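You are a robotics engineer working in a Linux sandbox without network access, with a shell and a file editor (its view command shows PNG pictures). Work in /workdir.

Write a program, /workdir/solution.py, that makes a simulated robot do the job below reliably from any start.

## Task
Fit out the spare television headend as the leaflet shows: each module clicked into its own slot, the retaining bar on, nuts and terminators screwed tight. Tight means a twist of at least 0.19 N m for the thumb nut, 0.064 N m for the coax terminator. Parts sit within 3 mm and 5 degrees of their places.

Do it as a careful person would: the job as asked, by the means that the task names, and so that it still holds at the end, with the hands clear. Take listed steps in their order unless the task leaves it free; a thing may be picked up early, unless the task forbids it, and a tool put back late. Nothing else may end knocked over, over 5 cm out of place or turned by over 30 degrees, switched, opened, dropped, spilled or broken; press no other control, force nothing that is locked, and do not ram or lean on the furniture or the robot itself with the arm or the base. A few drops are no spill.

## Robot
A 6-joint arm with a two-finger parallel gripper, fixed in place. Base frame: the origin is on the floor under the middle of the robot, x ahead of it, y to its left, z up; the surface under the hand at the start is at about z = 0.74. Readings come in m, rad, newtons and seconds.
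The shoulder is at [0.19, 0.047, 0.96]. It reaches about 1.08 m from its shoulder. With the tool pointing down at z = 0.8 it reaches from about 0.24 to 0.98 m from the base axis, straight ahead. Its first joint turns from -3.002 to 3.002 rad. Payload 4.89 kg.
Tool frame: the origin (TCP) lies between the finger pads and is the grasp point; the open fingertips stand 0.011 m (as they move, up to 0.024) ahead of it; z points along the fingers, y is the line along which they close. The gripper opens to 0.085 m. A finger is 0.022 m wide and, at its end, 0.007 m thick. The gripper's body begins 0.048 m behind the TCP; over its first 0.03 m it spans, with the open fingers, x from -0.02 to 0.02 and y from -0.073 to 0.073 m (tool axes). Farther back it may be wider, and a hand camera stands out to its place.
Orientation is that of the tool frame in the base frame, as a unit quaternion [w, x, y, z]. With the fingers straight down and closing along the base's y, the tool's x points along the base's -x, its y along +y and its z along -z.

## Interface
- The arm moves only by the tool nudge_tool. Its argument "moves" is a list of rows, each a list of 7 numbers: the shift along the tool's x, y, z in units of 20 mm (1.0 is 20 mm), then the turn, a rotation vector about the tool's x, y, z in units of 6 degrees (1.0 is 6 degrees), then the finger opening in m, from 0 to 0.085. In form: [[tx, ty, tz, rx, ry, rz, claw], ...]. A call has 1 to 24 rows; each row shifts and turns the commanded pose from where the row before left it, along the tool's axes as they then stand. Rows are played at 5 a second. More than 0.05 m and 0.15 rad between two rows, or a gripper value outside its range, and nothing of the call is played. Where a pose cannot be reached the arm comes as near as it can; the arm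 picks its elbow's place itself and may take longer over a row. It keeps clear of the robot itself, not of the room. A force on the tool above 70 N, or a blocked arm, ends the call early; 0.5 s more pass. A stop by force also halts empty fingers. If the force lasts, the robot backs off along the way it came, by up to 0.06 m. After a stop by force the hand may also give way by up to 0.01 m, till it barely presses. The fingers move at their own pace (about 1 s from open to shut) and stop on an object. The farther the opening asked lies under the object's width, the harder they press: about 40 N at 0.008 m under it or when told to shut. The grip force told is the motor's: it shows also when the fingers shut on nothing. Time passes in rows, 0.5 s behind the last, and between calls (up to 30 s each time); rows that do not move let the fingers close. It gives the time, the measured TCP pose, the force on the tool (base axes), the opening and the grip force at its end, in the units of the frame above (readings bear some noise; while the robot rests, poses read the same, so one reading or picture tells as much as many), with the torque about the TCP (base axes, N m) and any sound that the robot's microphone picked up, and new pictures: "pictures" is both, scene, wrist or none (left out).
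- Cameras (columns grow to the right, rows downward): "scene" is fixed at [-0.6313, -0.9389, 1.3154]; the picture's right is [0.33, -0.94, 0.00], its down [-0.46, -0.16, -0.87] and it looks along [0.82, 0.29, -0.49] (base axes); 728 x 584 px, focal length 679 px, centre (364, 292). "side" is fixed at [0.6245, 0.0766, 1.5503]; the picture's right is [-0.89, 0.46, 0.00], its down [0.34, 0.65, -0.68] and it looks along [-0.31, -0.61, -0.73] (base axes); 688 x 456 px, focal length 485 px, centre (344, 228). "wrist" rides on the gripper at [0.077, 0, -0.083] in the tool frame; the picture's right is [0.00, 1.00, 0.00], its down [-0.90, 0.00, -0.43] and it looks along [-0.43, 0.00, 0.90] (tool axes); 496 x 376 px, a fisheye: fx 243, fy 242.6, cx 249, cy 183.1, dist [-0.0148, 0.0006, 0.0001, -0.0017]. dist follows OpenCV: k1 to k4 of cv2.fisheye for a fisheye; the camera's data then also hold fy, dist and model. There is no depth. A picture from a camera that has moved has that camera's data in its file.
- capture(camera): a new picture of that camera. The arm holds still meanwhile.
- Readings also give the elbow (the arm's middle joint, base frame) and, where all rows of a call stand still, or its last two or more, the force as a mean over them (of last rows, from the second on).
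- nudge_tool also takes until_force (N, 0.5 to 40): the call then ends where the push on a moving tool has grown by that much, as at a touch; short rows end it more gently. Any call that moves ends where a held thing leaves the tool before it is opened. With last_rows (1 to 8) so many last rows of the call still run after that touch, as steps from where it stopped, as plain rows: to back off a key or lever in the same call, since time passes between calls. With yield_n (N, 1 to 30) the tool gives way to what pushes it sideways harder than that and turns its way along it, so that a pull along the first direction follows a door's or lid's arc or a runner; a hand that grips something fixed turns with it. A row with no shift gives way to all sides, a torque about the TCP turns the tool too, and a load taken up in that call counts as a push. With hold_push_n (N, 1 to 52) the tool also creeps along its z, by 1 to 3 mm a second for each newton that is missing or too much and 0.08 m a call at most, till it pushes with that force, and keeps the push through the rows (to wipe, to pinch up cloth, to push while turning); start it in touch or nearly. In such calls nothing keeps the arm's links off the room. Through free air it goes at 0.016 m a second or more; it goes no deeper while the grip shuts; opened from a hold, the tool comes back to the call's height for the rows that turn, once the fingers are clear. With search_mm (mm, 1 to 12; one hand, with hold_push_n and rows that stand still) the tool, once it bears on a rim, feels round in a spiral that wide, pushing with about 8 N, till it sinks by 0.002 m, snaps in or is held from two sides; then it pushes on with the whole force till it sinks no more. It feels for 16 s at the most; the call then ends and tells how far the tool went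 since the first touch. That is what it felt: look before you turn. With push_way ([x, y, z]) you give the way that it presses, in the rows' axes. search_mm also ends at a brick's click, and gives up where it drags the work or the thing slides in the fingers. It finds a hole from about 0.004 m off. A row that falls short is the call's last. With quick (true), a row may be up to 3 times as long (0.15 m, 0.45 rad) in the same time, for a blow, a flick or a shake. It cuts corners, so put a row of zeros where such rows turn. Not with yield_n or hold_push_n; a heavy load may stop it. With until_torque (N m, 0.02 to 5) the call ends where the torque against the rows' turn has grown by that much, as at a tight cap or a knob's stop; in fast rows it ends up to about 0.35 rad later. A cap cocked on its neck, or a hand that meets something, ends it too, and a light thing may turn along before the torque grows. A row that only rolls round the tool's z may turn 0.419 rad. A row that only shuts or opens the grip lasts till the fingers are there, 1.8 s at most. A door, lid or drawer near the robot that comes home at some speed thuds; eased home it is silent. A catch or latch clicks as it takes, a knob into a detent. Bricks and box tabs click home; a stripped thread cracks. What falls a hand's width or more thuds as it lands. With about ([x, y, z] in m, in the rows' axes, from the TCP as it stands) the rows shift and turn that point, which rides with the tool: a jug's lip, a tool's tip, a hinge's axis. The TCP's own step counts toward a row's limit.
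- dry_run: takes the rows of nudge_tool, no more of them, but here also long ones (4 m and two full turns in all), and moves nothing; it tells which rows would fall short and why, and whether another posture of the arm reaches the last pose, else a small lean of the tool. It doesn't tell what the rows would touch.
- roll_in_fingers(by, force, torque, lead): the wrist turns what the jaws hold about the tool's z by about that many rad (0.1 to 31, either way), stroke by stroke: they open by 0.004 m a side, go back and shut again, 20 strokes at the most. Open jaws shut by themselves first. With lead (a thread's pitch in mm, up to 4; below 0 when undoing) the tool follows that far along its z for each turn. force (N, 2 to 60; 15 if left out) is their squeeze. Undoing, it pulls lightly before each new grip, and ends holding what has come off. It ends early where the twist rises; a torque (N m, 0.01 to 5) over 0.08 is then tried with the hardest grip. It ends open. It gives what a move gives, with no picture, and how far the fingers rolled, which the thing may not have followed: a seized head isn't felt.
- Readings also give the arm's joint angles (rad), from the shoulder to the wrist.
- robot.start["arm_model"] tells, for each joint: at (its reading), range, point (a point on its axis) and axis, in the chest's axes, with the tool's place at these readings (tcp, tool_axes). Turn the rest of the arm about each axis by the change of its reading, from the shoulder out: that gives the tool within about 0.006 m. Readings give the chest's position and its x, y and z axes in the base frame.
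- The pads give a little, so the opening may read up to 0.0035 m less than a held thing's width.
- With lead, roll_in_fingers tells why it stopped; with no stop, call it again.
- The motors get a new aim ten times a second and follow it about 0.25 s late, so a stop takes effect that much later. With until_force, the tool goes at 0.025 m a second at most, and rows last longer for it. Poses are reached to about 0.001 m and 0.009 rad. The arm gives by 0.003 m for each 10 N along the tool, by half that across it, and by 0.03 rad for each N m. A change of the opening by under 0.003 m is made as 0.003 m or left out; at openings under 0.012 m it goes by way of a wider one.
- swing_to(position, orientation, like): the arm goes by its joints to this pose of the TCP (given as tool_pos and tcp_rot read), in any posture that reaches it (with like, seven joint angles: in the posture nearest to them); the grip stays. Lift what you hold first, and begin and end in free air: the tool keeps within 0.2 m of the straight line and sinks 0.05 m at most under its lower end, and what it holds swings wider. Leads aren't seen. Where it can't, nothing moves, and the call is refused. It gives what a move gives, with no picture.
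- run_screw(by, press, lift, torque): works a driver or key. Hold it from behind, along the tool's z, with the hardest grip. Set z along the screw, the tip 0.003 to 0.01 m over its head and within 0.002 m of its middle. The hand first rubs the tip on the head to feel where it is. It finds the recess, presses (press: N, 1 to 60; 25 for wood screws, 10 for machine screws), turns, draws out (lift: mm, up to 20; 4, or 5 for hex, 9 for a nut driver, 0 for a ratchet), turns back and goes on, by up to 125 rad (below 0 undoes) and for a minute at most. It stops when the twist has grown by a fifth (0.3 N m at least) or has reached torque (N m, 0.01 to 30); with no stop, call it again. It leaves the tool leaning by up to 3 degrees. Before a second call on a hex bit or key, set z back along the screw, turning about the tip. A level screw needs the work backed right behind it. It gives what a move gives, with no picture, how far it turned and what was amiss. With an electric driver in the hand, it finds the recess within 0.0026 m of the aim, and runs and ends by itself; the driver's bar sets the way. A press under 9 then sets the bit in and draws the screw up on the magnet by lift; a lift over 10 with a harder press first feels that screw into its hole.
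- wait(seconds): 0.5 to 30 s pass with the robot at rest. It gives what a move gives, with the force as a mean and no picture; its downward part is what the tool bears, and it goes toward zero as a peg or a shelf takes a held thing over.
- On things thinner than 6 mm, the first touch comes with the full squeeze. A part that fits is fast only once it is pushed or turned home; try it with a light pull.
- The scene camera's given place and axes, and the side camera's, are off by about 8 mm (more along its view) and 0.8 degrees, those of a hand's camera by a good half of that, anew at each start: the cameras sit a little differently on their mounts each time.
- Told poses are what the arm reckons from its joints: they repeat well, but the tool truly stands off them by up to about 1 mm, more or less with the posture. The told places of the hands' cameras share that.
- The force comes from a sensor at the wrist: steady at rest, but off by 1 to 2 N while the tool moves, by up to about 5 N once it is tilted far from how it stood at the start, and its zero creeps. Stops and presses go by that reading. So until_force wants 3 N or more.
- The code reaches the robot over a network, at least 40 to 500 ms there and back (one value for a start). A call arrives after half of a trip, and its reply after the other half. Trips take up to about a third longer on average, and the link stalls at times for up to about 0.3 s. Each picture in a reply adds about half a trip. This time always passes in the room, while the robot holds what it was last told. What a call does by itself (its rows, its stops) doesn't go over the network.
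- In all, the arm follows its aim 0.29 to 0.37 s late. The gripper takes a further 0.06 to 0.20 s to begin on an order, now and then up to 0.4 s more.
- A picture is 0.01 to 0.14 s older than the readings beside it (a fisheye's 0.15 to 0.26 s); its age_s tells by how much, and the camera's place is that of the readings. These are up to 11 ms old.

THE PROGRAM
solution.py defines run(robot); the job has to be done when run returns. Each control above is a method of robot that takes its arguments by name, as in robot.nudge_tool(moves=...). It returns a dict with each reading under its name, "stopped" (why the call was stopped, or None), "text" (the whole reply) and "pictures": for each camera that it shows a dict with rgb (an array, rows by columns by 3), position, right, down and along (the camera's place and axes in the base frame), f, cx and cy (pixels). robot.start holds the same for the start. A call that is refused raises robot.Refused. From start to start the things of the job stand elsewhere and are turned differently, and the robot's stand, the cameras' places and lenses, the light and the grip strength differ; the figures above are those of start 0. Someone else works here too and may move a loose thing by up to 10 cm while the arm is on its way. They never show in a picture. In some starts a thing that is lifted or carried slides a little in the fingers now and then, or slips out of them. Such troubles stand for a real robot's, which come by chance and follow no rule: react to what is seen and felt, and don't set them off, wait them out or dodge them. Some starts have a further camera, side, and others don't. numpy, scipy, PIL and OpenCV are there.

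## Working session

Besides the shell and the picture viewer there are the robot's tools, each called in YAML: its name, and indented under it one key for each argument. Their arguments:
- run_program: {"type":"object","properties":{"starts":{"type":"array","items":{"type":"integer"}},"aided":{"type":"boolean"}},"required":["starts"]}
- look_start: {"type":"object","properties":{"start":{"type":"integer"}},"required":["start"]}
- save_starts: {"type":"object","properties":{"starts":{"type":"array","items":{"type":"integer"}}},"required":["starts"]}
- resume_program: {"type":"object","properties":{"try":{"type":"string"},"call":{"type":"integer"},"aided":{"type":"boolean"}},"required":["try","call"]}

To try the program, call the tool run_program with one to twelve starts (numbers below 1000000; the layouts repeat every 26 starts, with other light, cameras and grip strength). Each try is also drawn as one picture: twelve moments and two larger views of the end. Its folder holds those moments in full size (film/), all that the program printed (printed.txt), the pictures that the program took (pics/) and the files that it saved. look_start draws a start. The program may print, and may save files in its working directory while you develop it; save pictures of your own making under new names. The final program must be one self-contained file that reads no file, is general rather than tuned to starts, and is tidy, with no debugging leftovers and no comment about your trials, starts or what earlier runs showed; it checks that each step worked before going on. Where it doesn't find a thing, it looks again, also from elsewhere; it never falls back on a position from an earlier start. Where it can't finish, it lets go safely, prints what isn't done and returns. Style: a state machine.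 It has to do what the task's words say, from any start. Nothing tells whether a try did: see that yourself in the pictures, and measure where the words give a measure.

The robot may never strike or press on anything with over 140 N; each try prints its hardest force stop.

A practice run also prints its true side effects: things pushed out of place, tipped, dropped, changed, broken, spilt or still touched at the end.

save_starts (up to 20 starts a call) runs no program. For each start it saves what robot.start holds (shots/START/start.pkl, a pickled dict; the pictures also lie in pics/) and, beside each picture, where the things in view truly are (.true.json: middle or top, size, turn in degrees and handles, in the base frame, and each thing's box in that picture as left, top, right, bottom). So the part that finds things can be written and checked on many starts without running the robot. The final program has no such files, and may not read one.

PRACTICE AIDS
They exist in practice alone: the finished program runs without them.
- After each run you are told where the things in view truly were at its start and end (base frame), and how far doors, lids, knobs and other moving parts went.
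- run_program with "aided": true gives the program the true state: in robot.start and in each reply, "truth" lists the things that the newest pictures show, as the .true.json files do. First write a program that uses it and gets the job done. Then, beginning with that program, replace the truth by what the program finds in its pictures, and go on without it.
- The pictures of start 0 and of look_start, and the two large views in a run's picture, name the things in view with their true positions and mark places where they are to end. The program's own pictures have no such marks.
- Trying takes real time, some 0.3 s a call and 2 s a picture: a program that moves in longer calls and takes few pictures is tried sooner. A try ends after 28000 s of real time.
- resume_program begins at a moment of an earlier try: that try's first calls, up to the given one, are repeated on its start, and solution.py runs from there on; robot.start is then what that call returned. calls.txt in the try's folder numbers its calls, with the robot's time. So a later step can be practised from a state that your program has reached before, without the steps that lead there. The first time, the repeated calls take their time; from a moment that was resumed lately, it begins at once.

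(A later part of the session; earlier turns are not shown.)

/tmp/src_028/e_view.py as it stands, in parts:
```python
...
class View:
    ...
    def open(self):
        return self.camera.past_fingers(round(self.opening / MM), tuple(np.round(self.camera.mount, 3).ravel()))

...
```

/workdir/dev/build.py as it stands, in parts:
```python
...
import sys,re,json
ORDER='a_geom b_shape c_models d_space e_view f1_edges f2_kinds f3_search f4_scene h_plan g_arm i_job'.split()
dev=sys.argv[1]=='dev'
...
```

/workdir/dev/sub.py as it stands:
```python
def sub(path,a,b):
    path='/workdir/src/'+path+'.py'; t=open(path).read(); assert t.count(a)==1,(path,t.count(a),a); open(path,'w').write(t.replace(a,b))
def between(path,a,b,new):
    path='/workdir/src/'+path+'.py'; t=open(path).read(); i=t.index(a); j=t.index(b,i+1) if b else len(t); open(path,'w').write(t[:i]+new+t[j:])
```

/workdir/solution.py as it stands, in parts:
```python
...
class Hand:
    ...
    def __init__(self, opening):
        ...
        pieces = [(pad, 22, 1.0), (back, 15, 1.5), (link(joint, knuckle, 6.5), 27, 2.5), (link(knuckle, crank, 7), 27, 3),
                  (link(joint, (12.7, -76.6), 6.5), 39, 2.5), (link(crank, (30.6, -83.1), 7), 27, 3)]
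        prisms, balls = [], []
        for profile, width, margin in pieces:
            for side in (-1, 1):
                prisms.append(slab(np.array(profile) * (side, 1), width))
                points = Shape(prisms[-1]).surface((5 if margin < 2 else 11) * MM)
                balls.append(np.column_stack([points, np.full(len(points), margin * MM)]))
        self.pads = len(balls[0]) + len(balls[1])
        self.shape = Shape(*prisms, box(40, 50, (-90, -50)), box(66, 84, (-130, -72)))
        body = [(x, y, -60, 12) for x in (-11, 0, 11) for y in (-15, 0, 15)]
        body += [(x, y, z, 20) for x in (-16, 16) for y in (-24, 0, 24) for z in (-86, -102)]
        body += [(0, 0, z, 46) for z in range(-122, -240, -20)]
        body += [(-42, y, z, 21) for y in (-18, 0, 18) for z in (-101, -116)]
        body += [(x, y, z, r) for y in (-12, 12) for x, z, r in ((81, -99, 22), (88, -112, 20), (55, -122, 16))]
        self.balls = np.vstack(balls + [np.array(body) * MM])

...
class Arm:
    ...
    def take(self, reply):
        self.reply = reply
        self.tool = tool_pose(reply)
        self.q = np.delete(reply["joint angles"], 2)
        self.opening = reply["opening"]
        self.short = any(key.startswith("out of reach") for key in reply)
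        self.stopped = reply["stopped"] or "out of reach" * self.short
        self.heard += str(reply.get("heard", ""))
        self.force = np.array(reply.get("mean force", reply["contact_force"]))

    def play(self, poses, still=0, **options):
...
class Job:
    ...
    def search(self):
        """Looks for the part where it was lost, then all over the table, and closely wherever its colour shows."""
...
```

```bash
cd /workdir; echo '{}' > dev/cfg.json; python dev/build.py final; cat > dev/lint.py <<'EOF'
import ast,re,collections,builtins,symtable
src=open('/workdir/solution.py').read(); tree=ast.parse(src)
loads=collections.Counter(); attrs=collections.Counter()
for n in ast.walk(tree):
    if isinstance(n,ast.Name) and isinstance(n.ctx,ast.Load): loads[n.id]+=1
    if isinstance(n,ast.Attribute) and isinstance(n.ctx,ast.Load): attrs[n.attr]+=1
top=set()
for n in tree.body:
    names=[n.name] if isinstance(n,(ast.FunctionDef,ast.ClassDef)) else [x.id for t in getattr(n,'targets',[]) for x in ast.walk(t) if isinstance(x,ast.Name)] if isinstance(n,ast.Assign) else [a.asname or a.name for a in n.names] if isinstance(n,(ast.Import,ast.ImportFrom)) else []
    for k in names:
        if k in top: print('twice',k)
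        top.add(k)
        if not loads[k]: print('unused top',k)
for c in ast.walk(tree):
    if isinstance(c,ast.ClassDef):
        for f in c.body:
            if isinstance(f,ast.FunctionDef) and not f.name.startswith('__') and not attrs[f.name]: print('unused method',c.name,f.name)
    if isinstance(c,ast.Attribute) and isinstance(c.ctx,ast.Store) and not attrs[c.attr]: print('unused attr',c.attr,c.lineno)
    if isinstance(c,ast.FunctionDef):
        st={n.id for n in ast.walk(c) if isinstance(n,ast.Name) and isinstance(n.ctx,ast.Store)}|{a.arg for a in c.args.args}
        ld={n.id for n in ast.walk(c) if isinstance(n,ast.Name) and isinstance(n.ctx,ast.Load)}
        for k in st-ld-{'_','self'}: print('unused local',c.name,k)
def walk(t):
    for s in t.get_symbols():
        if s.is_global() and s.is_referenced() and s.get_name() not in top and not hasattr(builtins,s.get_name()): print('undefined',t.get_name(),s.get_name())
    for c in t.get_children(): walk(c)
walk(symtable.symtable(src,'s','exec'))
print('longest line',max(map(len,src.split('\n'))),'over 140:',sum(len(l)>140 for l in src.split('\n')))
print([l.strip()[:80] for l in src.split('\n') if re.search(r'trace|note\(|truth|BUILD|start \d|open\(|print\(',l)])
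EOF
python dev/lint.py; cat src/head.txt; cat src/e_view.py src/f3_search.py
```

```text
2312 lines
unused top run
unused attr pads 371
unused attr force 1638
undefined top k
longest line 157 over 140: 9
['def open(self):', 'print("Not done: " + ", ".join(left) if left else "The headend is fitted out.")', 'print(f"{part.name}: {trouble}")']
"""Fits out the spare television headend: modules, retaining bar, thumb nuts and terminators.

The things are found with the wrist camera, by fitting their known shapes to its pictures. A part
that cannot be taken in a hold that suits its place is put down on bare table and taken anew. Each
step is checked by sight, touch or sound; after a setback the hand backs off and looks again.
"""
from d_space import *  # BUILD-DROP


# --------------------------------------------------------------------------------------------
# Pictures of the wrist camera
# --------------------------------------------------------------------------------------------
def camera_pose(picture):
    return frame(picture["position"], picture["down"], picture["along"])


class Camera:
    """The wrist camera: where it is told to sit on the tool, and by how much it truly sits off that."""

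    def __init__(self, picture, tool):
        self.told = inv(tool) @ camera_pose(picture)
        self.correction = np.eye(4)
        self.table_tone = None
        self.focal = np.float32([picture["f"], picture.get("fy", picture["f"])])
        self.centre = np.float32([picture["cx"], picture["cy"]])
        self.dist = [float(k) for k in picture["dist"]]
        self.size = np.array(picture["rgb"].shape[1::-1])
        self.field = 0.98 * self.size[0] / 2
        pixels = np.stack(np.meshgrid(*map(np.arange, self.size)), axis=-1).astype(float)
        flat = (pixels - self.centre) / self.focal
        bent = np.maximum(np.linalg.norm(flat, axis=2), 1e-9)
        angles = np.linspace(0, 1.4, 200)
        angle = np.interp(bent, self.bend(angles), angles)
        self.rays = np.dstack([flat * (np.sin(angle) / bent)[..., None], np.cos(angle)])
        self.lit = np.linalg.norm(pixels - self.centre, axis=2) < self.field

    def bend(self, angle):
        (k1, k2, k3, k4), square = self.dist, angle * angle
        return angle * (1 + square * (k1 + square * (k2 + square * (k3 + square * k4))))

    def project(self, points):
        off = np.sqrt(points[..., 0] ** 2 + points[..., 1] ** 2 + 1e-18)
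        bent = self.bend(np.minimum(np.arctan2(off, points[..., 2]), 1.4))
        return points[..., :2] * (bent / off)[..., None] * self.focal + self.centre

    @property
    def mount(self):
        return self.told @ self.correction

    def past_fingers(self, opening_mm, mount):
        """1 for the pixels that show the room, 0 for the fingers and the lens's rim."""
        fingers = self.cover(Hand.in_mm(opening_mm).shape, inv(np.reshape(mount, (4, 4))))
        return (self.lit & (cv2.dilate(fingers, np.ones((5, 5), np.uint8)) == 0)).astype(np.float32)

    def balance(self, views):
        """Takes the commonest colour in the views for the table's, against which all others are judged."""
        tones = np.vstack([view.tones[(view.open > 0) & (self.rays @ view.pose[2, :3] < -0.6)][::7] for view in views])
        counts, a, b = np.histogram2d(tones[:, 1], tones[:, 2], 120, [(-0.45, 0.45)] * 2)
        i, j = np.unravel_index(cv2.GaussianBlur(counts, (0, 0), 1).argmax(), counts.shape)
        self.table_tone = np.median(tones[np.hypot(tones[:, 1] - a[i:i + 2].mean(), tones[:, 2] - b[j:j + 2].mean()) < 0.025], axis=0)

    def cover(self, shape, T):
        """The pixels that a shape covers, given its pose in the camera's frame."""
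        mask = np.zeros(self.size[::-1], np.uint8)
        for patch in shape.patches:
            points = apply(T, patch)
            if points[:, 2].max() > 0:
                hull = cv2.convexHull(np.round(self.project(points) * 8).astype(np.int32))
                cv2.fillConvexPoly(mask, hull, 1, shift=3)
        return mask


NEUTRAL = (0.055, 0.047)  # the chroma of grey, less the table's
HUES = dict(  # hue and its tolerance in degrees, and the saturation from which it counts
    red=(-3, 12, 0.35), orange=(-38, 12, 0.42), wood=(-58, 11, 0.17), brass=(-77, 9, 0.22), yellow=(-78, 12, 0.52),
    green=(-138, 18, 0.25), teal=(180, 14, 0.25), blue=(130, 20, 0.25), purple=(52, 22, 0.22))


class View:
    def __init__(self, camera, picture, tool, opening):
        self.camera, self.tool, self.opening = camera, tool, opening
        self.told = camera_pose(picture)
        self.picture, self.colours = picture["rgb"], {}

    @property
    def rgb(self):
        return self.picture.astype(np.float32)

    @property
    def open(self):
        return self.camera.past_fingers(round(self.opening / MM), tuple(np.round(self.camera.mount, 3).ravel()))

    @property
    def pose(self):
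        return self.told @ self.camera.correction

    @property
    def eye(self):
        return self.pose[:3, 3]

    @property
    def tones(self):
        """Brightness and two chromas, as logarithms."""
        return cv2.transform(np.log(self.rgb + 6), np.array([[1 / 3, 1 / 3, 1 / 3], [1, -1, 0], [0, -1, 1]]))

    def shows(self, colour):
        """How well each pixel fits a colour, from 0 to 1."""
        if colour not in self.colours:
            self.colours[colour] = (255 * self.judge(colour)).astype(np.uint8)
        return self.colours[colour] / np.float32(255)

    def judge(self, colour):
        if colour == "red frame":
            red = cv2.morphologyEx(np.uint8(self.shows("red") > 0.5), cv2.MORPH_CLOSE, np.ones((3, 3), np.uint8))
            for outline in cv2.findContours(red, cv2.RETR_EXTERNAL, cv2.CHAIN_APPROX_SIMPLE)[0]:
                cv2.fillConvexPoly(red, cv2.convexHull(outline), 1)
            return red
        bright, a, b = cv2.split(cv2.GaussianBlur(self.tones, (0, 0), 0.6) - self.camera.table_tone)
        tinge = np.hypot(a, b)
        if np.mean(tinge < 0.02) > 0.05:
            bright -= np.median(bright[tinge < 0.02])
        a, b = a - NEUTRAL[0], b - NEUTRAL[1]
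        saturation = np.hypot(a, b)
        if colour in HUES:
            hue, tolerance, least = HUES[colour]
            off = np.abs(wrap(np.arctan2(b, a) - hue * DEG)) / DEG
            return ramp(saturation, 0.75 * least, 1.25 * least) * ramp(off, 1.5 * tolerance, 0.75 * tolerance)
        grey = ramp(tinge - saturation, -0.02, 0.02)
        if colour == "table":
            return (1 - grey) * ramp(tinge, 0.08, 0.05) * ramp(bright, -0.9, -0.6) * ramp(bright, 0.25, 0.15)
        if colour == "light":
            return np.maximum(grey, ramp(bright, 0.15, 0.25)) * ramp(saturation, 0.16, 0.08) * ramp(bright, -0.7, -0.25)
        return np.maximum(grey, ramp(bright, -0.6, -0.9)) * ramp(saturation, 0.25, 0.12) * ramp(bright, -0.2, -0.45)

    def edge_distances(self):
        """For six slopes, one map under the other: how far each pixel is from an edge of that slope, in quarter pixels."""
        smooth = cv2.GaussianBlur(self.rgb, (0, 0), 0.8)
        dx, dy = cv2.Sobel(smooth, -1, 1, 0), cv2.Sobel(smooth, -1, 0, 1)
        edges = cv2.Canny(np.int16(dx), np.int16(dy), 16, 36, L2gradient=True) > 0
        slope = np.arctan2(2 * np.sum(dx * dy, axis=2), np.sum(dx * dx - dy * dy, axis=2)) / 2 + np.pi / 2
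        apart = [np.uint8(~edges | (np.abs(np.sin(slope - k * 30 * DEG)) > 0.42)) for k in range(6)]
        return np.uint8(np.minimum(255, 4 * np.vstack([cv2.distanceTransform(image, cv2.DIST_L2, 3) for image in apart])))

    def project(self, points):
        return self.camera.project(apply(inv(self.pose), points))

    def cover(self, shape, T):
        return self.camera.cover(shape, inv(self.pose) @ T)

    def sees(self, points):
        return sample(self.open, self.project(points)) > 0.99


def sample(image, pixels, smooth=cv2.INTER_LINEAR):
    """The image's values at any array of pixels; zero outside."""
    count = pixels.size // 2
    grid = np.zeros((count // 256 + 1, 256, 2), np.float32)
    grid.reshape(-1, 2)[:count] = pixels.reshape(-1, 2)
    values = cv2.remap(image, grid, None, smooth).reshape(-1, *image.shape[2:])
    return values[:count].reshape(pixels.shape[:-1] + image.shape[2:])
from f2_kinds import *  # BUILD-DROP
from tracing import *  # BUILD-DROP


# --------------------------------------------------------------------------------------------
# Rough poses, from a kind's colour and silhouette
# --------------------------------------------------------------------------------------------
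CELL = 0.005


def grid(T, half_x, half_y):
    """Points of the plane z = 0 of a frame, a cell apart."""
    x, y = np.meshgrid(np.arange(-half_x, half_x, CELL), np.arange(-half_y, half_y, CELL))
    return apply(T, np.dstack([x, y, 0 * x]))


class Sighting:
    """Where one view shows a colour, and how far it sees before known things, or `alike` coloured ones, bar the way."""

    def __init__(self, view, colour, others=(), alike=()):
        rays = view.camera.rays[1::3, 1::3]
        ends = apply(view.pose, 3 * rays.reshape(-1, 3))
        depth = 3 * sight(view.eye, ends, others, MM) * (sight(view.eye, ends, alike, 2.5 * MM) == 1)
        depth = cv2.resize(np.float32(depth).reshape(rays.shape[:2]), view.camera.size, interpolation=cv2.INTER_NEAREST)
        self.view, self.back = view, inv(view.pose)
        self.layers = np.dstack([view.shows(colour), view.open, depth])

    def at(self, points):
        """For points in the camera's frame: whether the view sees them, and whether it sees the colour there."""
        colour, free, depth = np.moveaxis(sample(self.layers, self.view.camera.project(points)), -1, 0)
        seen = free * (np.einsum("...i,...i", points, points) < (depth + 4 * MM) ** 2)
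        return seen, seen * colour

    def areas(self, poses, facets):
        """For each pose of a surface: the area of its silhouette, of what is in sight, and of the colour in that."""
        points, normals = (np.float32(part) for part in facets)
        poses = np.float32(self.back @ poses)
        turn, origin = poses[:, :3, :3], poses[:, None, :3, 3]
        placed = points @ turn.transpose(0, 2, 1) + origin
        facing = -(np.sum(points * normals, axis=1) + (origin @ turn)[:, 0] @ normals.T)
        area = np.maximum(facing, 0) / np.sqrt(np.einsum("...i,...i", placed, placed))
        return [np.sum(area * part, axis=1) for part in (1, *self.at(placed))]

    def edges(self, poses, creases):
        """For each pose of a shape: the length of its edges in sight, and of those that lie near the picture's."""
        points, steps, faces = (np.float32(part) for part in creases[:3])
        poses = np.float32(self.back @ poses)
        turn, origin = poses[:, :3, :3], poses[:, None, :3, 3]
        placed = points @ turn.transpose(0, 2, 1) + origin
        front = sum(np.sum(points * normals, axis=1) + (origin @ turn)[:, 0] @ normals.T < 0 for normals in faces.transpose(1, 0, 2))
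        camera = self.view.camera
        pixels = camera.project(placed)
        du, dv = np.moveaxis(camera.project(placed + steps @ turn.transpose(0, 2, 1)) - pixels, -1, 0)
        length = np.sqrt(du * du + dv * dv) * ((front == 1) | ((front == 2) & ~creases[3])) * self.at(placed)[0]
        pixels[..., 1] += np.round(np.arctan2(dv, du) / (30 * DEG)) % 6 * camera.size[1]
        near = 1 / (1 + sample(self.view.edge_distances, pixels) / np.float32(8))
        return length.sum(axis=1), np.sum(length * near, axis=1)


def glow(sightings, points):
    """The share of the views that see the colour at each point."""
    seen, coloured = sum((np.array(s.at(np.float32(apply(s.back, points)))) for s in sightings), np.zeros((2, *points.shape[:-1]), np.float32))
    return coloured / (seen + 0.3)


def likeness(kind, sightings, poses):
    """For each pose: the overlap of the silhouette and the colour near it, as a share of their union."""
    poses = np.asarray(poses)
    whole, seen, inside = np.sum([s.areas(poses, kind.facets) for s in sightings], axis=0)
    around = np.sum([s.areas(poses, kind.halo)[2] for s in sightings], axis=0)
    return inside / (seen + np.maximum(around - inside, 0) + 0.15 * (whole - seen) + 1e-12)


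def rating(kind, sightings, poses):
    seen, near = np.sum([s.edges(poses, kind.creases) for s in sightings], axis=0)
    return np.sqrt(likeness(kind, sightings, poses) + 0.05) * near / (seen + 10)


def nudged(poses, centre, shifts, turns):
    """The poses, each shifted and turned about its centre."""
    out = poses.copy()
    out[:, :3, :3] = Rotation.from_rotvec(turns).as_matrix() @ poses[:, :3, :3]
    out[:, :3, 3] += (poses - out)[:, :3, :3] @ centre + shifts
    return out


def leaning(shape, poses, table, rng):
    """The poses, each tipped about one of its own axes, with its lowest corner on the table."""
    count = len(poses)
    turns = poses[np.arange(count), :3, rng.integers(3, size=count)] * rng.uniform(-1.2, 1.2, (count, 1))
    poses = nudged(poses, shape.centre, rng.normal(size=(count, 3)) * CELL / 2, turns)
    poses[:, 2, 3] = table - (poses[:, 2, :3] @ shape.corners.T).min(axis=1)
    return poses


SLIDING, TUMBLING = (1, 1, 0, 0, 0, 1), (1, 1, 1, 1, 1, 1)


def climb(kind, sightings, seeds, freedom, rng):
    """Improves the likeliest seeds of each attitude by trial, with the given shifts and turns."""
    scores = np.concatenate([rating(kind, sightings, part) for part in np.array_split(seeds, len(seeds) // 200 + 1)])
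    step = np.repeat([0.2 * kind.girth, 0.25 * kind.girth / kind.shape.radius], 3) * freedom
    rounds = 3 * sum(freedom) + 1
    for scale, count in zip(np.geomspace(1, 0.08, rounds), np.linspace(20, 6, rounds).astype(int)):
        best = kind.unlike(seeds, scores, count, 0.4 * kind.girth)
        seeds, scores = seeds[best], scores[best]
        moves = rng.normal(size=(12 * len(best), 6)) * step * scale * (rng.random((12 * len(best), 6)) < 0.7)
        trials = nudged(np.repeat(seeds, 12, axis=0), kind.shape.centre, moves[:, :3], moves[:, 3:])
        rated = rating(kind, sightings, trials).reshape(-1, 12)
        better = rated.max(axis=1) > scores
        seeds[better] = trials[12 * np.arange(len(best)) + rated.argmax(axis=1)][better]
        scores[better] = rated.max(axis=1)[better]
    return seeds


def patches_of_colour(kind, sightings, floor, heights, allowed=True):
    """Yields the clouds of points over the floor grid that may hold a thing's centre, the likeliest first."""
    points = floor + np.reshape(heights, (-1, 1, 1, 1)) * UP
    layers = glow(sightings, points)
    size = kind.girth / CELL
    peaks = np.array([cv2.GaussianBlur(layer, (0, 0), 0.25 * size) - cv2.GaussianBlur(layer, (0, 0), 0.8 * size) for layer in layers]) * allowed
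    while peaks.max() > 0.06:
        peak = np.unravel_index(peaks.argmax(), peaks.shape)
        distance = np.linalg.norm(points[..., :2] - points[peak][:2], axis=-1)
        near = (distance < kind.shape.radius + CELL) & (layers > 0.5 * layers[distance < 0.5 * kind.girth].max())
        yield points[near], layers[near] ** 3 / np.sum(layers[near] ** 3)
        peaks[distance < kind.girth + CELL] = 0
```

```bash
cd /workdir/dev; grep -n "\.pads" ../src/*.py | cut -c1-100; python - <<'EOF'
from sub import *
sub('c_models',"        self.pads = len(balls[0]) + len(balls[1])\n","")
sub('g_arm','''reply["contact_force"]))\n''','''reply["contact_force"]))  # BUILD-DROP\n''')
EOF
cd ..; python dev/build.py final; python dev/lint.py; awk 'length>140 {print FNR": "length}' solution.py | tr '\n' ' '; cp solution.py /tmp/final_032.py; cp -r src /tmp/src_032
```

```text
../src/c_models.py:48:        self.pads = len(balls[0]) + len(balls[1])
2310 lines
unused top run
undefined top k
longest line 157 over 140: 9
['def open(self):', 'print("Not done: " + ", ".join(left) if left else "The headend is fitted out.")', 'print(f"{part.name}: {trouble}")']
983: 143 1042: 144 1127: 143 1332: 146 1418: 146 1497: 148 1564: 157 1569: 142 1845: 149 
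```

run_program:
  starts: [153,154,155,156,157,158,159,160,161,162,163,169]

```text
start 153: the program ran to its end; ended at 2053 s after 513 calls; force stops 0; side effects: none; picture: runs/032_start153/film.png
truly, at the start (base frame, m): retaining bar middle [0.305, -0.628, 0.747], turned -136.0 degrees; power module middle [0.122, -0.803, 0.763], turned -153.0 degrees; fan module middle [0.154, -1.012, 0.758], turned -78.0 degrees; channel card middle [0.744, -0.456, 0.799], turned -120.0 degrees; channel card middle [0.626, -0.441, 0.799], turned -120.0 degrees; channel card middle [0.767, -0.416, 0.799], turned -120.0 degrees; channel card middle [0.694, -0.321, 0.799], turned -120.0 degrees; channel card middle [0.722, -0.496, 0.799], turned -120.0 degrees; channel card middle [0.671, -0.361, 0.799], turned -120.0 degrees; blank filler middle [0.318, -0.536, 0.759], turned 146.0 degrees; thumb nut middle [0.494, -0.862, 0.748], turned 5.0 degrees; thumb nut middle [0.525, -0.726, 0.748], turned 108.0 degrees; coax terminator middle [0.224, -0.633, 0.747], turned 155.0 degrees; coax terminator middle [0.037, -0.86, 0.747], turned -138.0 degrees
truly, at the end (base frame, m): retaining bar middle [0.426, -0.601, 0.843], turned 45.0 degrees; power module middle [0.533, -0.553, 0.806], turned -135.0 degrees; fan module middle [0.374, -0.712, 0.806], turned -135.0 degrees; channel card middle [0.507, -0.579, 0.805], turned -135.0 degrees; channel card middle [0.489, -0.598, 0.805], turned -135.0 degrees; channel card middle [0.471, -0.616, 0.805], turned -135.0 degrees; channel card middle [0.452, -0.634, 0.805], turned -135.0 degrees; channel card middle [0.434, -0.653, 0.805], turned -135.0 degrees; channel card middle [0.415, -0.671, 0.805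], turned -135.0 degrees; blank filler middle [0.397, -0.689, 0.809], turned -135.0 degrees; thumb nut middle [0.531, -0.495, 0.858], turned -63.0 degrees; thumb nut middle [0.32, -0.707, 0.858], turned 113.0 degrees; coax terminator middle [0.31, -0.756, 0.845], turned -83.0 degrees; coax terminator middle [0.339, -0.786, 0.845], turned 107.0 degrees; headend chassis middle [0.438, -0.65, 0.799], turned -135.0 degrees; module stand middle [0.278, -0.91, 0.758], turned -135.0 degrees
right thumb nut: the fingers did not close on it
right thumb nut: it is not where it was
The headend is fitted out.

start 154: the program ran to its end; ended at 2463 s after 562 calls; force stops 0; side effects: none; picture: runs/032_start154/film.png
truly, at the start (base frame, m): retaining bar middle [0.451, -0.443, 0.747], turned -133.0 degrees; power module middle [0.138, -0.633, 0.763], turned -180.0 degrees; fan module middle [0.263, -0.982, 0.758], turned 85.0 degrees; channel card middle [0.853, -0.398, 0.799], turned -117.0 degrees; channel card middle [0.734, -0.39, 0.799], turned -117.0 degrees; channel card middle [0.873, -0.357, 0.799], turned -117.0 degrees; channel card middle [0.796, -0.267, 0.799], turned -117.0 degrees; channel card middle [0.832, -0.44, 0.799], turned -117.0 degrees; channel card middle [0.775, -0.308, 0.799], turned -117.0 degrees; blank filler middle [0.858, -0.199, 0.752], turned 118.0 degrees; thumb nut middle [0.262, -0.464, 0.748], turned 2.0 degrees; thumb nut middle [0.223, -0.784, 0.748], turned -101.0 degrees; coax terminator middle [0.252, -0.726, 0.747], turned -167.0 degrees; coax terminator middle [0.501, -0.749, 0.747], turned -12.0 degrees
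truly, at the end (base frame, m): retaining bar middle [0.496, -0.53, 0.843], turned -135.0 degrees; power module middle [0.604, -0.482, 0.806], turned -135.0 degrees; fan module middle [0.445, -0.641, 0.806], turned -135.0 degrees; channel card middle [0.578, -0.509, 0.805], turned -135.0 degrees; channel card middle [0.56, -0.527, 0.805], turned -135.0 degrees; channel card middle [0.541, -0.545, 0.805], turned -135.0 degrees; channel card middle [0.523, -0.564, 0.805], turned -135.0 degrees; channel card middle [0.504, -0.582, 0.805], turned -135.0 degrees; channel card middle [0.486, -0.6, 0.805], turned -135.0 degrees; blank filler middle [0.468, -0.619, 0.809], turned -135.0 degrees; thumb nut middle [0.602, -0.425, 0.858], turned -61.0 degrees; thumb nut middle [0.39, -0.636, 0.858], turned -143.0 degrees; coax terminator middle [0.38, -0.686, 0.845], turned 84.0 degrees; coax terminator middle [0.41, -0.715, 0.845], turned -151.0 degrees; headend chassis middle [0.509, -0.58, 0.799], turned -135.0 degrees; module stand middle [0.348, -0.84, 0.758], turned -135.0 degrees
power module: the chassis is not in sight
power module: the chassis is not in sight
power module: the chassis is not in sight
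power module: the chassis is not in sight
right thumb nut: it is not where it was
right thumb nut: it is not where it was
front terminator: it slipped out of the fingers
The headend is fitted out.

start 155: the program ran to its end; ended at 1965 s after 495 calls; force stops 0; side effects: none; picture: runs/032_start155/film.png
truly, at the start (base frame, m): retaining bar middle [0.589, -0.376, 0.747], turned 102.0 degrees; power module middle [0.941, -0.312, 0.763], turned 0.0 degrees; fan module middle [0.94, -0.186, 0.758], turned -156.0 degrees; channel card middle [0.874, 0.17, 0.799], turned -113.0 degrees; channel card middle [0.754, 0.17, 0.799], turned -113.0 degrees; channel card middle [0.892, 0.212, 0.799], turned -113.0 degrees; channel card middle [0.808, 0.297, 0.799], turned -113.0 degrees; channel card middle [0.855, 0.127, 0.799], turned -113.0 degrees; channel card middle [0.79, 0.255, 0.799], turned -113.0 degrees; blank filler middle [0.6, -0.014, 0.752], turned -76.0 degrees; thumb nut middle [0.669, -0.138, 0.748], turned 171.0 degrees; thumb nut middle [0.872, -0.597, 0.748], turned 101.0 degrees; coax terminator middle [0.717, -0.505, 0.747], turned 167.0 degrees
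truly, at the end (base frame, m): retaining bar middle [0.726, -0.124, 0.843], turned 90.0 degrees; power module middle [0.768, -0.014, 0.806], turned -90.0 degrees; fan module middle [0.768, -0.239, 0.806], turned -90.0 degrees; channel card middle [0.769, -0.051, 0.805], turned -90.0 degrees; channel card middle [0.769, -0.077, 0.805], turned -90.0 degrees; channel card middle [0.769, -0.103, 0.805], turned -90.0 degrees; channel card middle [0.769, -0.129, 0.805], turned -90.0 degrees; channel card middle [0.769, -0.155, 0.805], turned -90.0 degrees; channel card middle [0.769, -0.181, 0.805], turned -90.0 degrees; blank filler middle [0.769, -0.207, 0.809], turned -90.0 degrees; thumb nut middle [0.726, -0.274, 0.858], turned 88.0 degrees; thumb nut middle [0.726, 0.025, 0.858], turned 3.0 degrees; coax terminator middle [0.796, -0.316, 0.845], turned -90.0 degrees; coax terminator middle [0.754, -0.316, 0.845], turned -47.0 degrees; headend chassis middle [0.77, -0.15, 0.799], turned -90.0 degrees; module stand middle [0.84, -0.447, 0.758], turned -90.0 degrees
The headend is fitted out.

start 156: the program ran to its end; ended at 2295 s after 565 calls; force stops 0; side effects: none; picture: runs/032_start156/film.png
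truly, at the start (base frame, m): retaining bar middle [0.315, -0.905, 0.747], turned 55.0 degrees; power module middle [0.368, -0.724, 0.763], turned 132.0 degrees; fan module middle [-0.075, -0.927, 0.758], turned 84.0 degrees; channel card middle [0.62, -0.391, 0.799], turned -120.0 degrees; channel card middle [0.501, -0.377, 0.799], turned -120.0 degrees; channel card middle [0.643, -0.351, 0.799], turned -120.0 degrees; channel card middle [0.57, -0.257, 0.799], turned -120.0 degrees; channel card middle [0.597, -0.431, 0.799], turned -120.0 degrees; channel card middle [0.547, -0.297, 0.799], turned -120.0 degrees; blank filler middle [0.306, -0.443, 0.752], turned 125.0 degrees; thumb nut middle [0.032, -0.697, 0.748], turned -93.0 degrees; thumb nut middle [0.088, -0.821, 0.748], turned 84.0 degrees; coax terminator middle [0.02, -0.869, 0.747], turned -56.0 degrees; coax terminator middle [0.05, -0.611, 0.747], turned -128.0 degrees; headend chassis middle [0.332, -0.615, 0.799], turned -135.0 degrees; module stand middle [0.172, -0.875, 0.758], turned -135.0 degrees
truly, at the end (base frame, m): retaining bar middle [0.319, -0.565, 0.843], turned 45.0 degrees; power module middle [0.426, -0.516, 0.806], turned -135.0 degrees; fan module middle [0.268, -0.676, 0.806], turned -135.0 degrees; channel card middle [0.4, -0.543, 0.805], turned -135.0 degrees; channel card middle [0.382, -0.561, 0.805], turned -135.0 degrees; channel card middle [0.364, -0.58, 0.805], turned -135.0 degrees; channel card middle [0.346, -0.598, 0.805], turned -135.0 degrees; channel card middle [0.327, -0.616, 0.805], turned -135.0 degrees; channel card middle [0.309, -0.635, 0.805], turned -135.0 degrees; blank filler middle [0.291, -0.654, 0.809], turned -135.0 degrees; thumb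 nut middle [0.424, -0.459, 0.858], turned -160.0 degrees; thumb nut middle [0.213, -0.672, 0.858], turned 20.0 degrees; coax terminator middle [0.234, -0.751, 0.845], turned 135.0 degrees; coax terminator middle [0.204, -0.721, 0.845], turned 59.0 degrees; headend chassis middle [0.332, -0.614, 0.799], turned -135.0 degrees; module stand middle [0.172, -0.875, 0.758], turned -135.0 degrees
white card: it slipped out of the fingers
white card: the fingers did not close on it
white card: it is not where it was
white card: it has swung in the fingers
white card: it slipped out of the fingers
retaining bar: it slipped out of the fingers
The headend is fitted out.

start 157: the program ran to its end; ended at 2128 s after 499 calls; force stops 0; side effects: none; picture: runs/032_start157/film.png
truly, at the start (base frame, m): retaining bar middle [0.299, -0.402, 0.747], turned 19.0 degrees; power module middle [0.337, -0.849, 0.763], turned 51.0 degrees; fan module middle [0.026, -0.868, 0.758], turned -68.0 degrees; channel card middle [0.606, -0.336, 0.799], turned -130.0 degrees; channel card middle [0.493, -0.3, 0.799], turned -130.0 degrees; channel card middle [0.636, -0.301, 0.799], turned -130.0 degrees; channel card middle [0.582, -0.195, 0.799], turned -130.0 degrees; channel card middle [0.577, -0.371, 0.799], turned -130.0 degrees; channel card middle [0.552, -0.23, 0.799], turned -130.0 degrees; blank filler middle [0.438, -0.206, 0.752], turned 139.0 degrees; thumb nut middle [0.065, -0.706, 0.748], turned -140.0 degrees; thumb nut middle [0.43, -0.703, 0.748], turned 132.0 degrees; coax terminator middle [0.125, -0.763, 0.747], turned -34.0 degrees; coax terminator middle [0.176, -0.58, 0.747], turned -21.0 degrees
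truly, at the end (base frame, m): retaining bar middle [0.355, -0.531, 0.843], turned 45.0 degrees; power module middle [0.462, -0.482, 0.806], turned -135.0 degrees; fan module middle [0.303, -0.641, 0.806], turned -135.0 degrees; channel card middle [0.437, -0.509, 0.805], turned -135.0 degrees; channel card middle [0.418, -0.527, 0.805], turned -135.0 degrees; channel card middle [0.4, -0.545, 0.805], turned -135.0 degrees; channel card middle [0.381, -0.564, 0.805], turned -135.0 degrees; channel card middle [0.363, -0.582, 0.806], turned -135.0 degrees; channel card middle [0.345, -0.6, 0.805], turned -135.0 degrees; blank filler middle [0.326, -0.619, 0.809], turned -135.0 degrees; thumb nut middle [0.249, -0.636, 0.858], turned 133.0 degrees; thumb nut middle [0.46, -0.425, 0.858], turned 45.0 degrees; coax terminator middle [0.269, -0.715, 0.845], turned 178.0 degrees; coax terminator middle [0.239, -0.686, 0.845], turned 21.0 degrees; headend chassis middle [0.368, -0.58, 0.799], turned -135.0 degrees; module stand middle [0.207, -0.84, 0.758], turned -135.0 degrees
fan module: it slipped out of the fingers
fan module: the chassis is not in sight
rear terminator: it has swung in the fingers
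The headend is fitted out.

start 158: the program ran to its end; ended at 2070 s after 482 calls; force stops 0; side effects: none; picture: runs/032_start158/film.png
truly, at the start (base frame, m): retaining bar middle [0.557, -0.7, 0.747], turned 54.0 degrees; power module middle [0.157, -0.663, 0.763], turned 43.0 degrees; fan module middle [0.01, -0.761, 0.758], turned 34.0 degrees; channel card middle [0.686, -0.478, 0.799], turned -136.0 degrees; channel card middle [0.577, -0.431, 0.799], turned -136.0 degrees; channel card middle [0.719, -0.446, 0.799], turned -136.0 degrees; channel card middle [0.676, -0.335, 0.799], turned -136.0 degrees; channel card middle [0.653, -0.51, 0.799], turned -136.0 degrees; channel card middle [0.643, -0.367, 0.799], turned -136.0 degrees; blank filler middle [0.746, -0.264, 0.752], turned -110.0 degrees; thumb nut middle [0.509, -0.861, 0.748], turned 135.0 degrees; thumb nut middle [0.245, -0.61, 0.748], turned -174.0 degrees; coax terminator middle [0.093, -0.92, 0.747], turned -163.0 degrees; coax terminator middle [0.35, -0.91, 0.747], turned -109.0 degrees; card stand middle [0.666, -0.424, 0.758], turned -136.0 degrees
truly, at the end (base frame, m): retaining bar middle [0.391, -0.565, 0.843], turned 45.0 degrees; power module middle [0.498, -0.517, 0.806], turned -135.0 degrees; fan module middle [0.339, -0.677, 0.806], turned -135.0 degrees; channel card middle [0.472, -0.544, 0.805], turned -135.0 degrees; channel card middle [0.453, -0.562, 0.805], turned -135.0 degrees; channel card middle [0.435, -0.581, 0.805], turned -135.0 degrees; channel card middle [0.417, -0.599, 0.805], turned -135.0 degrees; channel card middle [0.398, -0.617, 0.805], turned -135.0 degrees; channel card middle [0.38, -0.636, 0.805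], turned -135.0 degrees; blank filler middle [0.361, -0.654, 0.809], turned -135.0 degrees; thumb nut middle [0.284, -0.672, 0.858], turned 37.0 degrees; thumb nut middle [0.496, -0.46, 0.858], turned -157.0 degrees; coax terminator middle [0.304, -0.751, 0.845], turned 60.0 degrees; coax terminator middle [0.274, -0.721, 0.845], turned 28.0 degrees; headend chassis middle [0.403, -0.615, 0.799], turned -135.0 degrees; module stand middle [0.242, -0.875, 0.758], turned -135.0 degrees
The headend is fitted out.

start 159: the program ran to its end; ended at 1859 s after 442 calls; force stops 0; side effects: none; picture: runs/032_start159/film.png
truly, at the start (base frame, m): retaining bar middle [0.541, 0.534, 0.747], turned 154.0 degrees; power module middle [0.691, 0.008, 0.763], turned -179.0 degrees; fan module middle [0.555, 0.136, 0.758], turned -57.0 degrees; channel card middle [0.303, 0.777, 0.799], turned -30.0 degrees; channel card middle [0.288, 0.659, 0.799], turned -30.0 degrees; channel card middle [0.263, 0.8, 0.799], turned -30.0 degrees; channel card middle [0.168, 0.727, 0.799], turned -30.0 degrees; channel card middle [0.343, 0.754, 0.799], turned -30.0 degrees; channel card middle [0.208, 0.704, 0.799], turned -30.0 degrees; blank filler middle [0.198, 0.501, 0.752], turned 134.0 degrees; thumb nut middle [0.377, 0.373, 0.748], turned 160.0 degrees; thumb nut middle [0.615, 0.208, 0.748], turned 158.0 degrees; coax terminator middle [0.742, 0.384, 0.747], turned 134.0 degrees; coax terminator middle [0.472, 0.193, 0.747], turned -64.0 degrees; headend chassis middle [0.438, 0.439, 0.799], turned -45.0 degrees; card stand middle [0.257, 0.742, 0.758], turned -30.0 degrees
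truly, at the end (base frame, m): retaining bar middle [0.388, 0.425, 0.843], turned -45.0 degrees; power module middle [0.34, 0.533, 0.806], turned -45.0 degrees; fan module middle [0.499, 0.374, 0.806], turned -45.0 degrees; channel card middle [0.367, 0.507, 0.805], turned -45.0 degrees; channel card middle [0.385, 0.489, 0.805], turned -45.0 degrees; channel card middle [0.404, 0.47, 0.805], turned -45.0 degrees; channel card middle [0.422, 0.452, 0.805], turned -45.0 degrees; channel card middle [0.44, 0.434, 0.805], turned -45.0 degrees; channel card middle [0.459, 0.415, 0.805], turned -45.0 degrees; blank filler middle [0.477, 0.397, 0.809], turned -45.0 degrees; thumb nut middle [0.283, 0.531, 0.858], turned -112.0 degrees; thumb nut middle [0.494, 0.32, 0.858], turned 50.0 degrees; coax terminator middle [0.574, 0.339, 0.845], turned 44.0 degrees; coax terminator middle [0.544, 0.31, 0.845], turned -105.0 degrees; headend chassis middle [0.438, 0.438, 0.799], turned -45.0 degrees; module stand middle [0.698, 0.278, 0.758], turned -45.0 degrees
The headend is fitted out.

start 160: the program ran to its end; ended at 1901 s after 476 calls; force stops 0; side effects: none; picture: runs/032_start160/film.png
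truly, at the start (base frame, m): retaining bar middle [0.652, -0.579, 0.747], turned 52.0 degrees; power module middle [0.429, -0.89, 0.763], turned -107.0 degrees; fan module middle [0.186, -0.997, 0.758], turned -124.0 degrees; channel card middle [0.652, -0.413, 0.799], turned -137.0 degrees; channel card middle [0.544, -0.363, 0.799], turned -137.0 degrees; channel card middle [0.686, -0.381, 0.799], turned -137.0 degrees; channel card middle [0.645, -0.269, 0.799], turned -137.0 degrees; channel card middle [0.619, -0.444, 0.799], turned -137.0 degrees; channel card middle [0.611, -0.301, 0.799], turned -137.0 degrees; blank filler middle [0.455, -0.321, 0.752], turned 140.0 degrees; thumb nut middle [0.231, -0.49, 0.748], turned -160.0 degrees; thumb nut middle [0.187, -0.813, 0.748], turned -69.0 degrees; coax terminator middle [0.05, -0.828, 0.747], turned 105.0 degrees; coax terminator middle [0.028, -0.875, 0.747], turned -170.0 degrees; headend chassis middle [0.474, -0.615, 0.799], turned -135.0 degrees
truly, at the end (base frame, m): retaining bar middle [0.461, -0.565, 0.843], turned 45.0 degrees; power module middle [0.568, -0.517, 0.806], turned -135.0 degrees; fan module middle [0.409, -0.676, 0.806], turned -135.0 degrees; channel card middle [0.543, -0.544, 0.805], turned -135.0 degrees; channel card middle [0.524, -0.562, 0.805], turned -135.0 degrees; channel card middle [0.506, -0.58, 0.805], turned -135.0 degrees; channel card middle [0.487, -0.599, 0.805], turned -135.0 degrees; channel card middle [0.469, -0.617, 0.805], turned -135.0 degrees; channel card middle [0.451, -0.636, 0.805], turned -135.0 degrees; blank filler middle [0.432, -0.654, 0.809], turned -135.0 degrees; thumb nut middle [0.566, -0.46, 0.858], turned 135.0 degrees; thumb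 nut middle [0.355, -0.672, 0.858], turned -160.0 degrees; coax terminator middle [0.345, -0.721, 0.845], turned -72.0 degrees; coax terminator middle [0.375, -0.751, 0.845], turned 70.0 degrees; headend chassis middle [0.474, -0.615, 0.799], turned -135.0 degrees; module stand middle [0.313, -0.875, 0.758], turned -135.0 degrees
fan module: it slipped out of the fingers
front terminator: it slipped out of the fingers
The headend is fitted out.

start 161: the program ran to its end; ended at 1873 s after 454 calls; force stops 0; side effects: none; picture: runs/032_start161/film.png
truly, at the start (base frame, m): retaining bar middle [0.528, -0.127, 0.747], turned 107.0 degrees; power module middle [0.662, -0.525, 0.763], turned -26.0 degrees; fan module middle [0.775, -0.705, 0.758], turned -154.0 degrees; channel card middle [0.779, 0.172, 0.799], turned -66.0 degrees; channel card middle [0.697, 0.085, 0.799], turned -66.0 degrees; channel card middle [0.76, 0.214, 0.799], turned -66.0 degrees; channel card middle [0.641, 0.212, 0.799], turned -66.0 degrees; channel card middle [0.797, 0.13, 0.799], turned -66.0 degrees; channel card middle [0.66, 0.17, 0.799], turned -66.0 degrees; blank filler middle [0.834, -0.104, 0.752], turned 36.0 degrees; thumb nut middle [0.554, -0.512, 0.748], turned 39.0 degrees; thumb nut middle [0.598, -0.64, 0.748], turned 100.0 degrees; coax terminator middle [0.651, -0.716, 0.747], turned 91.0 degrees; coax terminator middle [0.606, -0.362, 0.747], turned 142.0 degrees; card stand middle [0.721, 0.172, 0.758], turned -66.0 degrees
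truly, at the end (base frame, m): retaining bar middle [0.675, -0.176, 0.843], turned 90.0 degrees; power module middle [0.718, -0.064, 0.806], turned -90.0 degrees; fan module middle [0.718, -0.289, 0.806], turned -90.0 degrees; channel card middle [0.718, -0.101, 0.805], turned -90.0 degrees; channel card middle [0.718, -0.127, 0.805], turned -90.0 degrees; channel card middle [0.718, -0.153, 0.805], turned -90.0 degrees; channel card middle [0.718, -0.179, 0.805], turned -90.0 degrees; channel card middle [0.718, -0.205, 0.805], turned -90.0 degrees; channel card middle [0.718, -0.231, 0.805], turned -90.0 degrees; blank filler middle [0.718, -0.257, 0.809], turned -90.0 degrees; thumb nut middle [0.676, -0.025, 0.858], turned -1.0 degrees; thumb nut middle [0.676, -0.324, 0.858], turned 27.0 degrees; coax terminator middle [0.746, -0.366, 0.845], turned -74.0 degrees; coax terminator middle [0.704, -0.366, 0.845], turned -76.0 degrees; headend chassis middle [0.72, -0.2, 0.799], turned -90.0 degrees; module stand middle [0.79, -0.498, 0.758], turned -90.0 degrees
left thumb nut: it did not come tight
The headend is fitted out.

start 162: the program ran to its end; ended at 1970 s after 502 calls; force stops 0; side effects: none; picture: runs/032_start162/film.png
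truly, at the start (base frame, m): retaining bar middle [0.258, -0.436, 0.747], turned -147.0 degrees; power module middle [-0.051, -0.955, 0.763], turned 88.0 degrees; fan module middle [0.491, -0.762, 0.758], turned 12.0 degrees; channel card middle [0.67, -0.507, 0.799], turned -144.0 degrees; channel card middle [0.568, -0.445, 0.799], turned -144.0 degrees; channel card middle [0.707, -0.48, 0.799], turned -144.0 degrees; channel card middle [0.68, -0.364, 0.799], turned -144.0 degrees; channel card middle [0.633, -0.534, 0.799], turned -144.0 degrees; channel card middle [0.643, -0.391, 0.799], turned -144.0 degrees; blank filler middle [0.637, -0.636, 0.752], turned 125.0 degrees; thumb nut middle [0.053, -0.643, 0.748], turned -61.0 degrees; thumb nut middle [0.094, -0.848, 0.748], turned -129.0 degrees; coax terminator middle [0.151, -0.661, 0.747], turned 86.0 degrees; coax terminator middle [-0.001, -0.712, 0.747], turned 140.0 degrees
truly, at the end (base frame, m): retaining bar middle [0.355, -0.602, 0.843], turned -135.0 degrees; power module middle [0.463, -0.553, 0.806], turned -135.0 degrees; fan module middle [0.304, -0.712, 0.806], turned -135.0 degrees; channel card middle [0.437, -0.579, 0.805], turned -135.0 degrees; channel card middle [0.418, -0.598, 0.805], turned -135.0 degrees; channel card middle [0.4, -0.616, 0.805], turned -135.0 degrees; channel card middle [0.382, -0.635, 0.805], turned -135.0 degrees; channel card middle [0.363, -0.653, 0.805], turned -135.0 degrees; channel card middle [0.345, -0.671, 0.805], turned -135.0 degrees; blank filler middle [0.326, -0.689, 0.809], turned -135.0 degrees; thumb nut middle [0.249, -0.707, 0.858], turned -76.0 degrees; thumb nut middle [0.461, -0.496, 0.858], turned -94.0 degrees; coax terminator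 middle [0.239, -0.757, 0.845], turned -69.0 degrees; coax terminator middle [0.269, -0.786, 0.845], turned 59.0 degrees; headend chassis middle [0.368, -0.651, 0.799], turned -135.0 degrees; module stand middle [0.207, -0.91, 0.758], turned -135.0 degrees
green card: it did not go into its slot
blank filler: it slipped out of the fingers
The headend is fitted out.

start 163: the program ran to its end; ended at 2112 s after 501 calls; force stops 0; side effects: none; picture: runs/032_start163/film.png
truly, at the start (base frame, m): retaining bar middle [0.688, -0.577, 0.747], turned 55.0 degrees; power module middle [0.318, -0.463, 0.763], turned -158.0 degrees; fan module middle [0.202, -0.915, 0.758], turned 117.0 degrees; channel card middle [0.722, -0.308, 0.799], turned -148.0 degrees; channel card middle [0.625, -0.239, 0.799], turned -148.0 degrees; channel card middle [0.761, -0.284, 0.799], turned -148.0 degrees; channel card middle [0.743, -0.166, 0.799], turned -148.0 degrees; channel card middle [0.683, -0.332, 0.799], turned -148.0 degrees; channel card middle [0.703, -0.19, 0.799], turned -148.0 degrees; blank filler middle [0.576, -0.15, 0.752], turned -139.0 degrees; thumb nut middle [0.05, -0.696, 0.748], turned 25.0 degrees; thumb nut middle [0.295, -0.654, 0.748], turned 35.0 degrees; coax terminator middle [0.514, -0.666, 0.747], turned 164.0 degrees; coax terminator middle [0.496, -0.745, 0.747], turned 145.0 degrees; card stand middle [0.714, -0.251, 0.758], turned -148.0 degrees
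truly, at the end (base frame, m): retaining bar middle [0.496, -0.46, 0.843], turned 45.0 degrees; power module middle [0.604, -0.411, 0.806], turned -135.0 degrees; fan module middle [0.445, -0.57, 0.806], turned -135.0 degrees; channel card middle [0.578, -0.438, 0.805], turned -135.0 degrees; channel card middle [0.56, -0.456, 0.805], turned -135.0 degrees; channel card middle [0.541, -0.475, 0.805], turned -135.0 degrees; channel card middle [0.523, -0.493, 0.805], turned -135.0 degrees; channel card middle [0.504, -0.511, 0.805], turned -135.0 degrees; channel card middle [0.486, -0.53, 0.805], turned -135.0 degrees; blank filler middle [0.468, -0.548, 0.809], turned -135.0 degrees; thumb nut middle [0.39, -0.566, 0.858], turned -44.0 degrees; thumb nut middle [0.602, -0.354, 0.858], turned 102.0 degrees; coax terminator middle [0.41, -0.645, 0.845], turned -49.0 degrees; coax terminator middle [0.38, -0.615, 0.845], turned 58.0 degrees; headend chassis middle [0.509, -0.509, 0.799], turned -135.0 degrees; module stand middle [0.348, -0.769, 0.758], turned -135.0 degrees
The headend is fitted out.

start 169: the program ran to its end; ended at 3931 s after 859 calls; force stops 0; side effects: he end1 on the floor; picture: runs/032_start169/film.png
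truly, at the start (base frame, m): retaining bar middle [0.224, -0.51, 0.747], turned 55.0 degrees; power module middle [0.061, -0.979, 0.763], turned -7.0 degrees; fan module middle [-0.009, -0.811, 0.758], turned -114.0 degrees; channel card middle [0.595, -0.371, 0.799], turned -123.0 degrees; channel card middle [0.478, -0.351, 0.799], turned -123.0 degrees; channel card middle [0.62, -0.333, 0.799], turned -123.0 degrees; channel card middle [0.552, -0.234, 0.799], turned -123.0 degrees; channel card middle [0.57, -0.41, 0.799], turned -123.0 degrees; channel card middle [0.528, -0.273, 0.799], turned -123.0 degrees; blank filler middle [0.52, -0.638, 0.752], turned 138.0 degrees; thumb nut middle [0.117, -0.755, 0.748], turned -100.0 degrees; coax terminator middle [0.24, -0.962, 0.747], turned -54.0 degrees; coax terminator middle [0.384, -0.85, 0.747], turned 34.0 degrees; headend chassis middle [0.332, -0.615, 0.799], turned -135.0 degrees
truly, at the end (base frame, m): retaining bar middle [0.319, -0.566, 0.843], turned 45.0 degrees; power module middle [0.427, -0.517, 0.806], turned -135.0 degrees; fan module middle [0.268, -0.677, 0.806], turned -135.0 degrees; channel card middle [0.401, -0.544, 0.805], turned -135.0 degrees; channel card middle [0.383, -0.562, 0.805], turned -135.0 degrees; channel card middle [0.364, -0.581, 0.805], turned -135.0 degrees; channel card middle [0.346, -0.599, 0.805], turned -135.0 degrees; channel card middle [0.328, -0.618, 0.805], turned -135.0 degrees; channel card middle [0.309, -0.636, 0.805], turned -135.0 degrees; blank filler middle [0.291, -0.654, 0.81], turned -135.0 degrees; thumb nut middle [0.425, -0.46, 0.858], turned -162.0 degrees; coax terminator middle [0.24, -0.962, 0.747], turned -54.0 degrees; coax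 terminator middle [1.238, -0.207, 0.007], turned 101.0 degrees
front terminator: it slipped out of the fingers
front terminator: it is not in sight
front terminator: it is not in sight
front terminator: it is not in sight
front terminator: it is not in sight
front terminator: it is not in sight
front terminator: it is not in sight
front terminator: it is not in sight
front terminator: it is not in sight
front terminator: it is not in sight
front terminator: it is not in sight
front terminator: it is not in sight
front terminator: it is not in sight
front terminator: it is not in sight
front terminator: the arm fell short
front terminator: it is not in sight
front terminator: it is not in sight
front terminator: it is not in sight
Not done: front terminator, rear terminator
```

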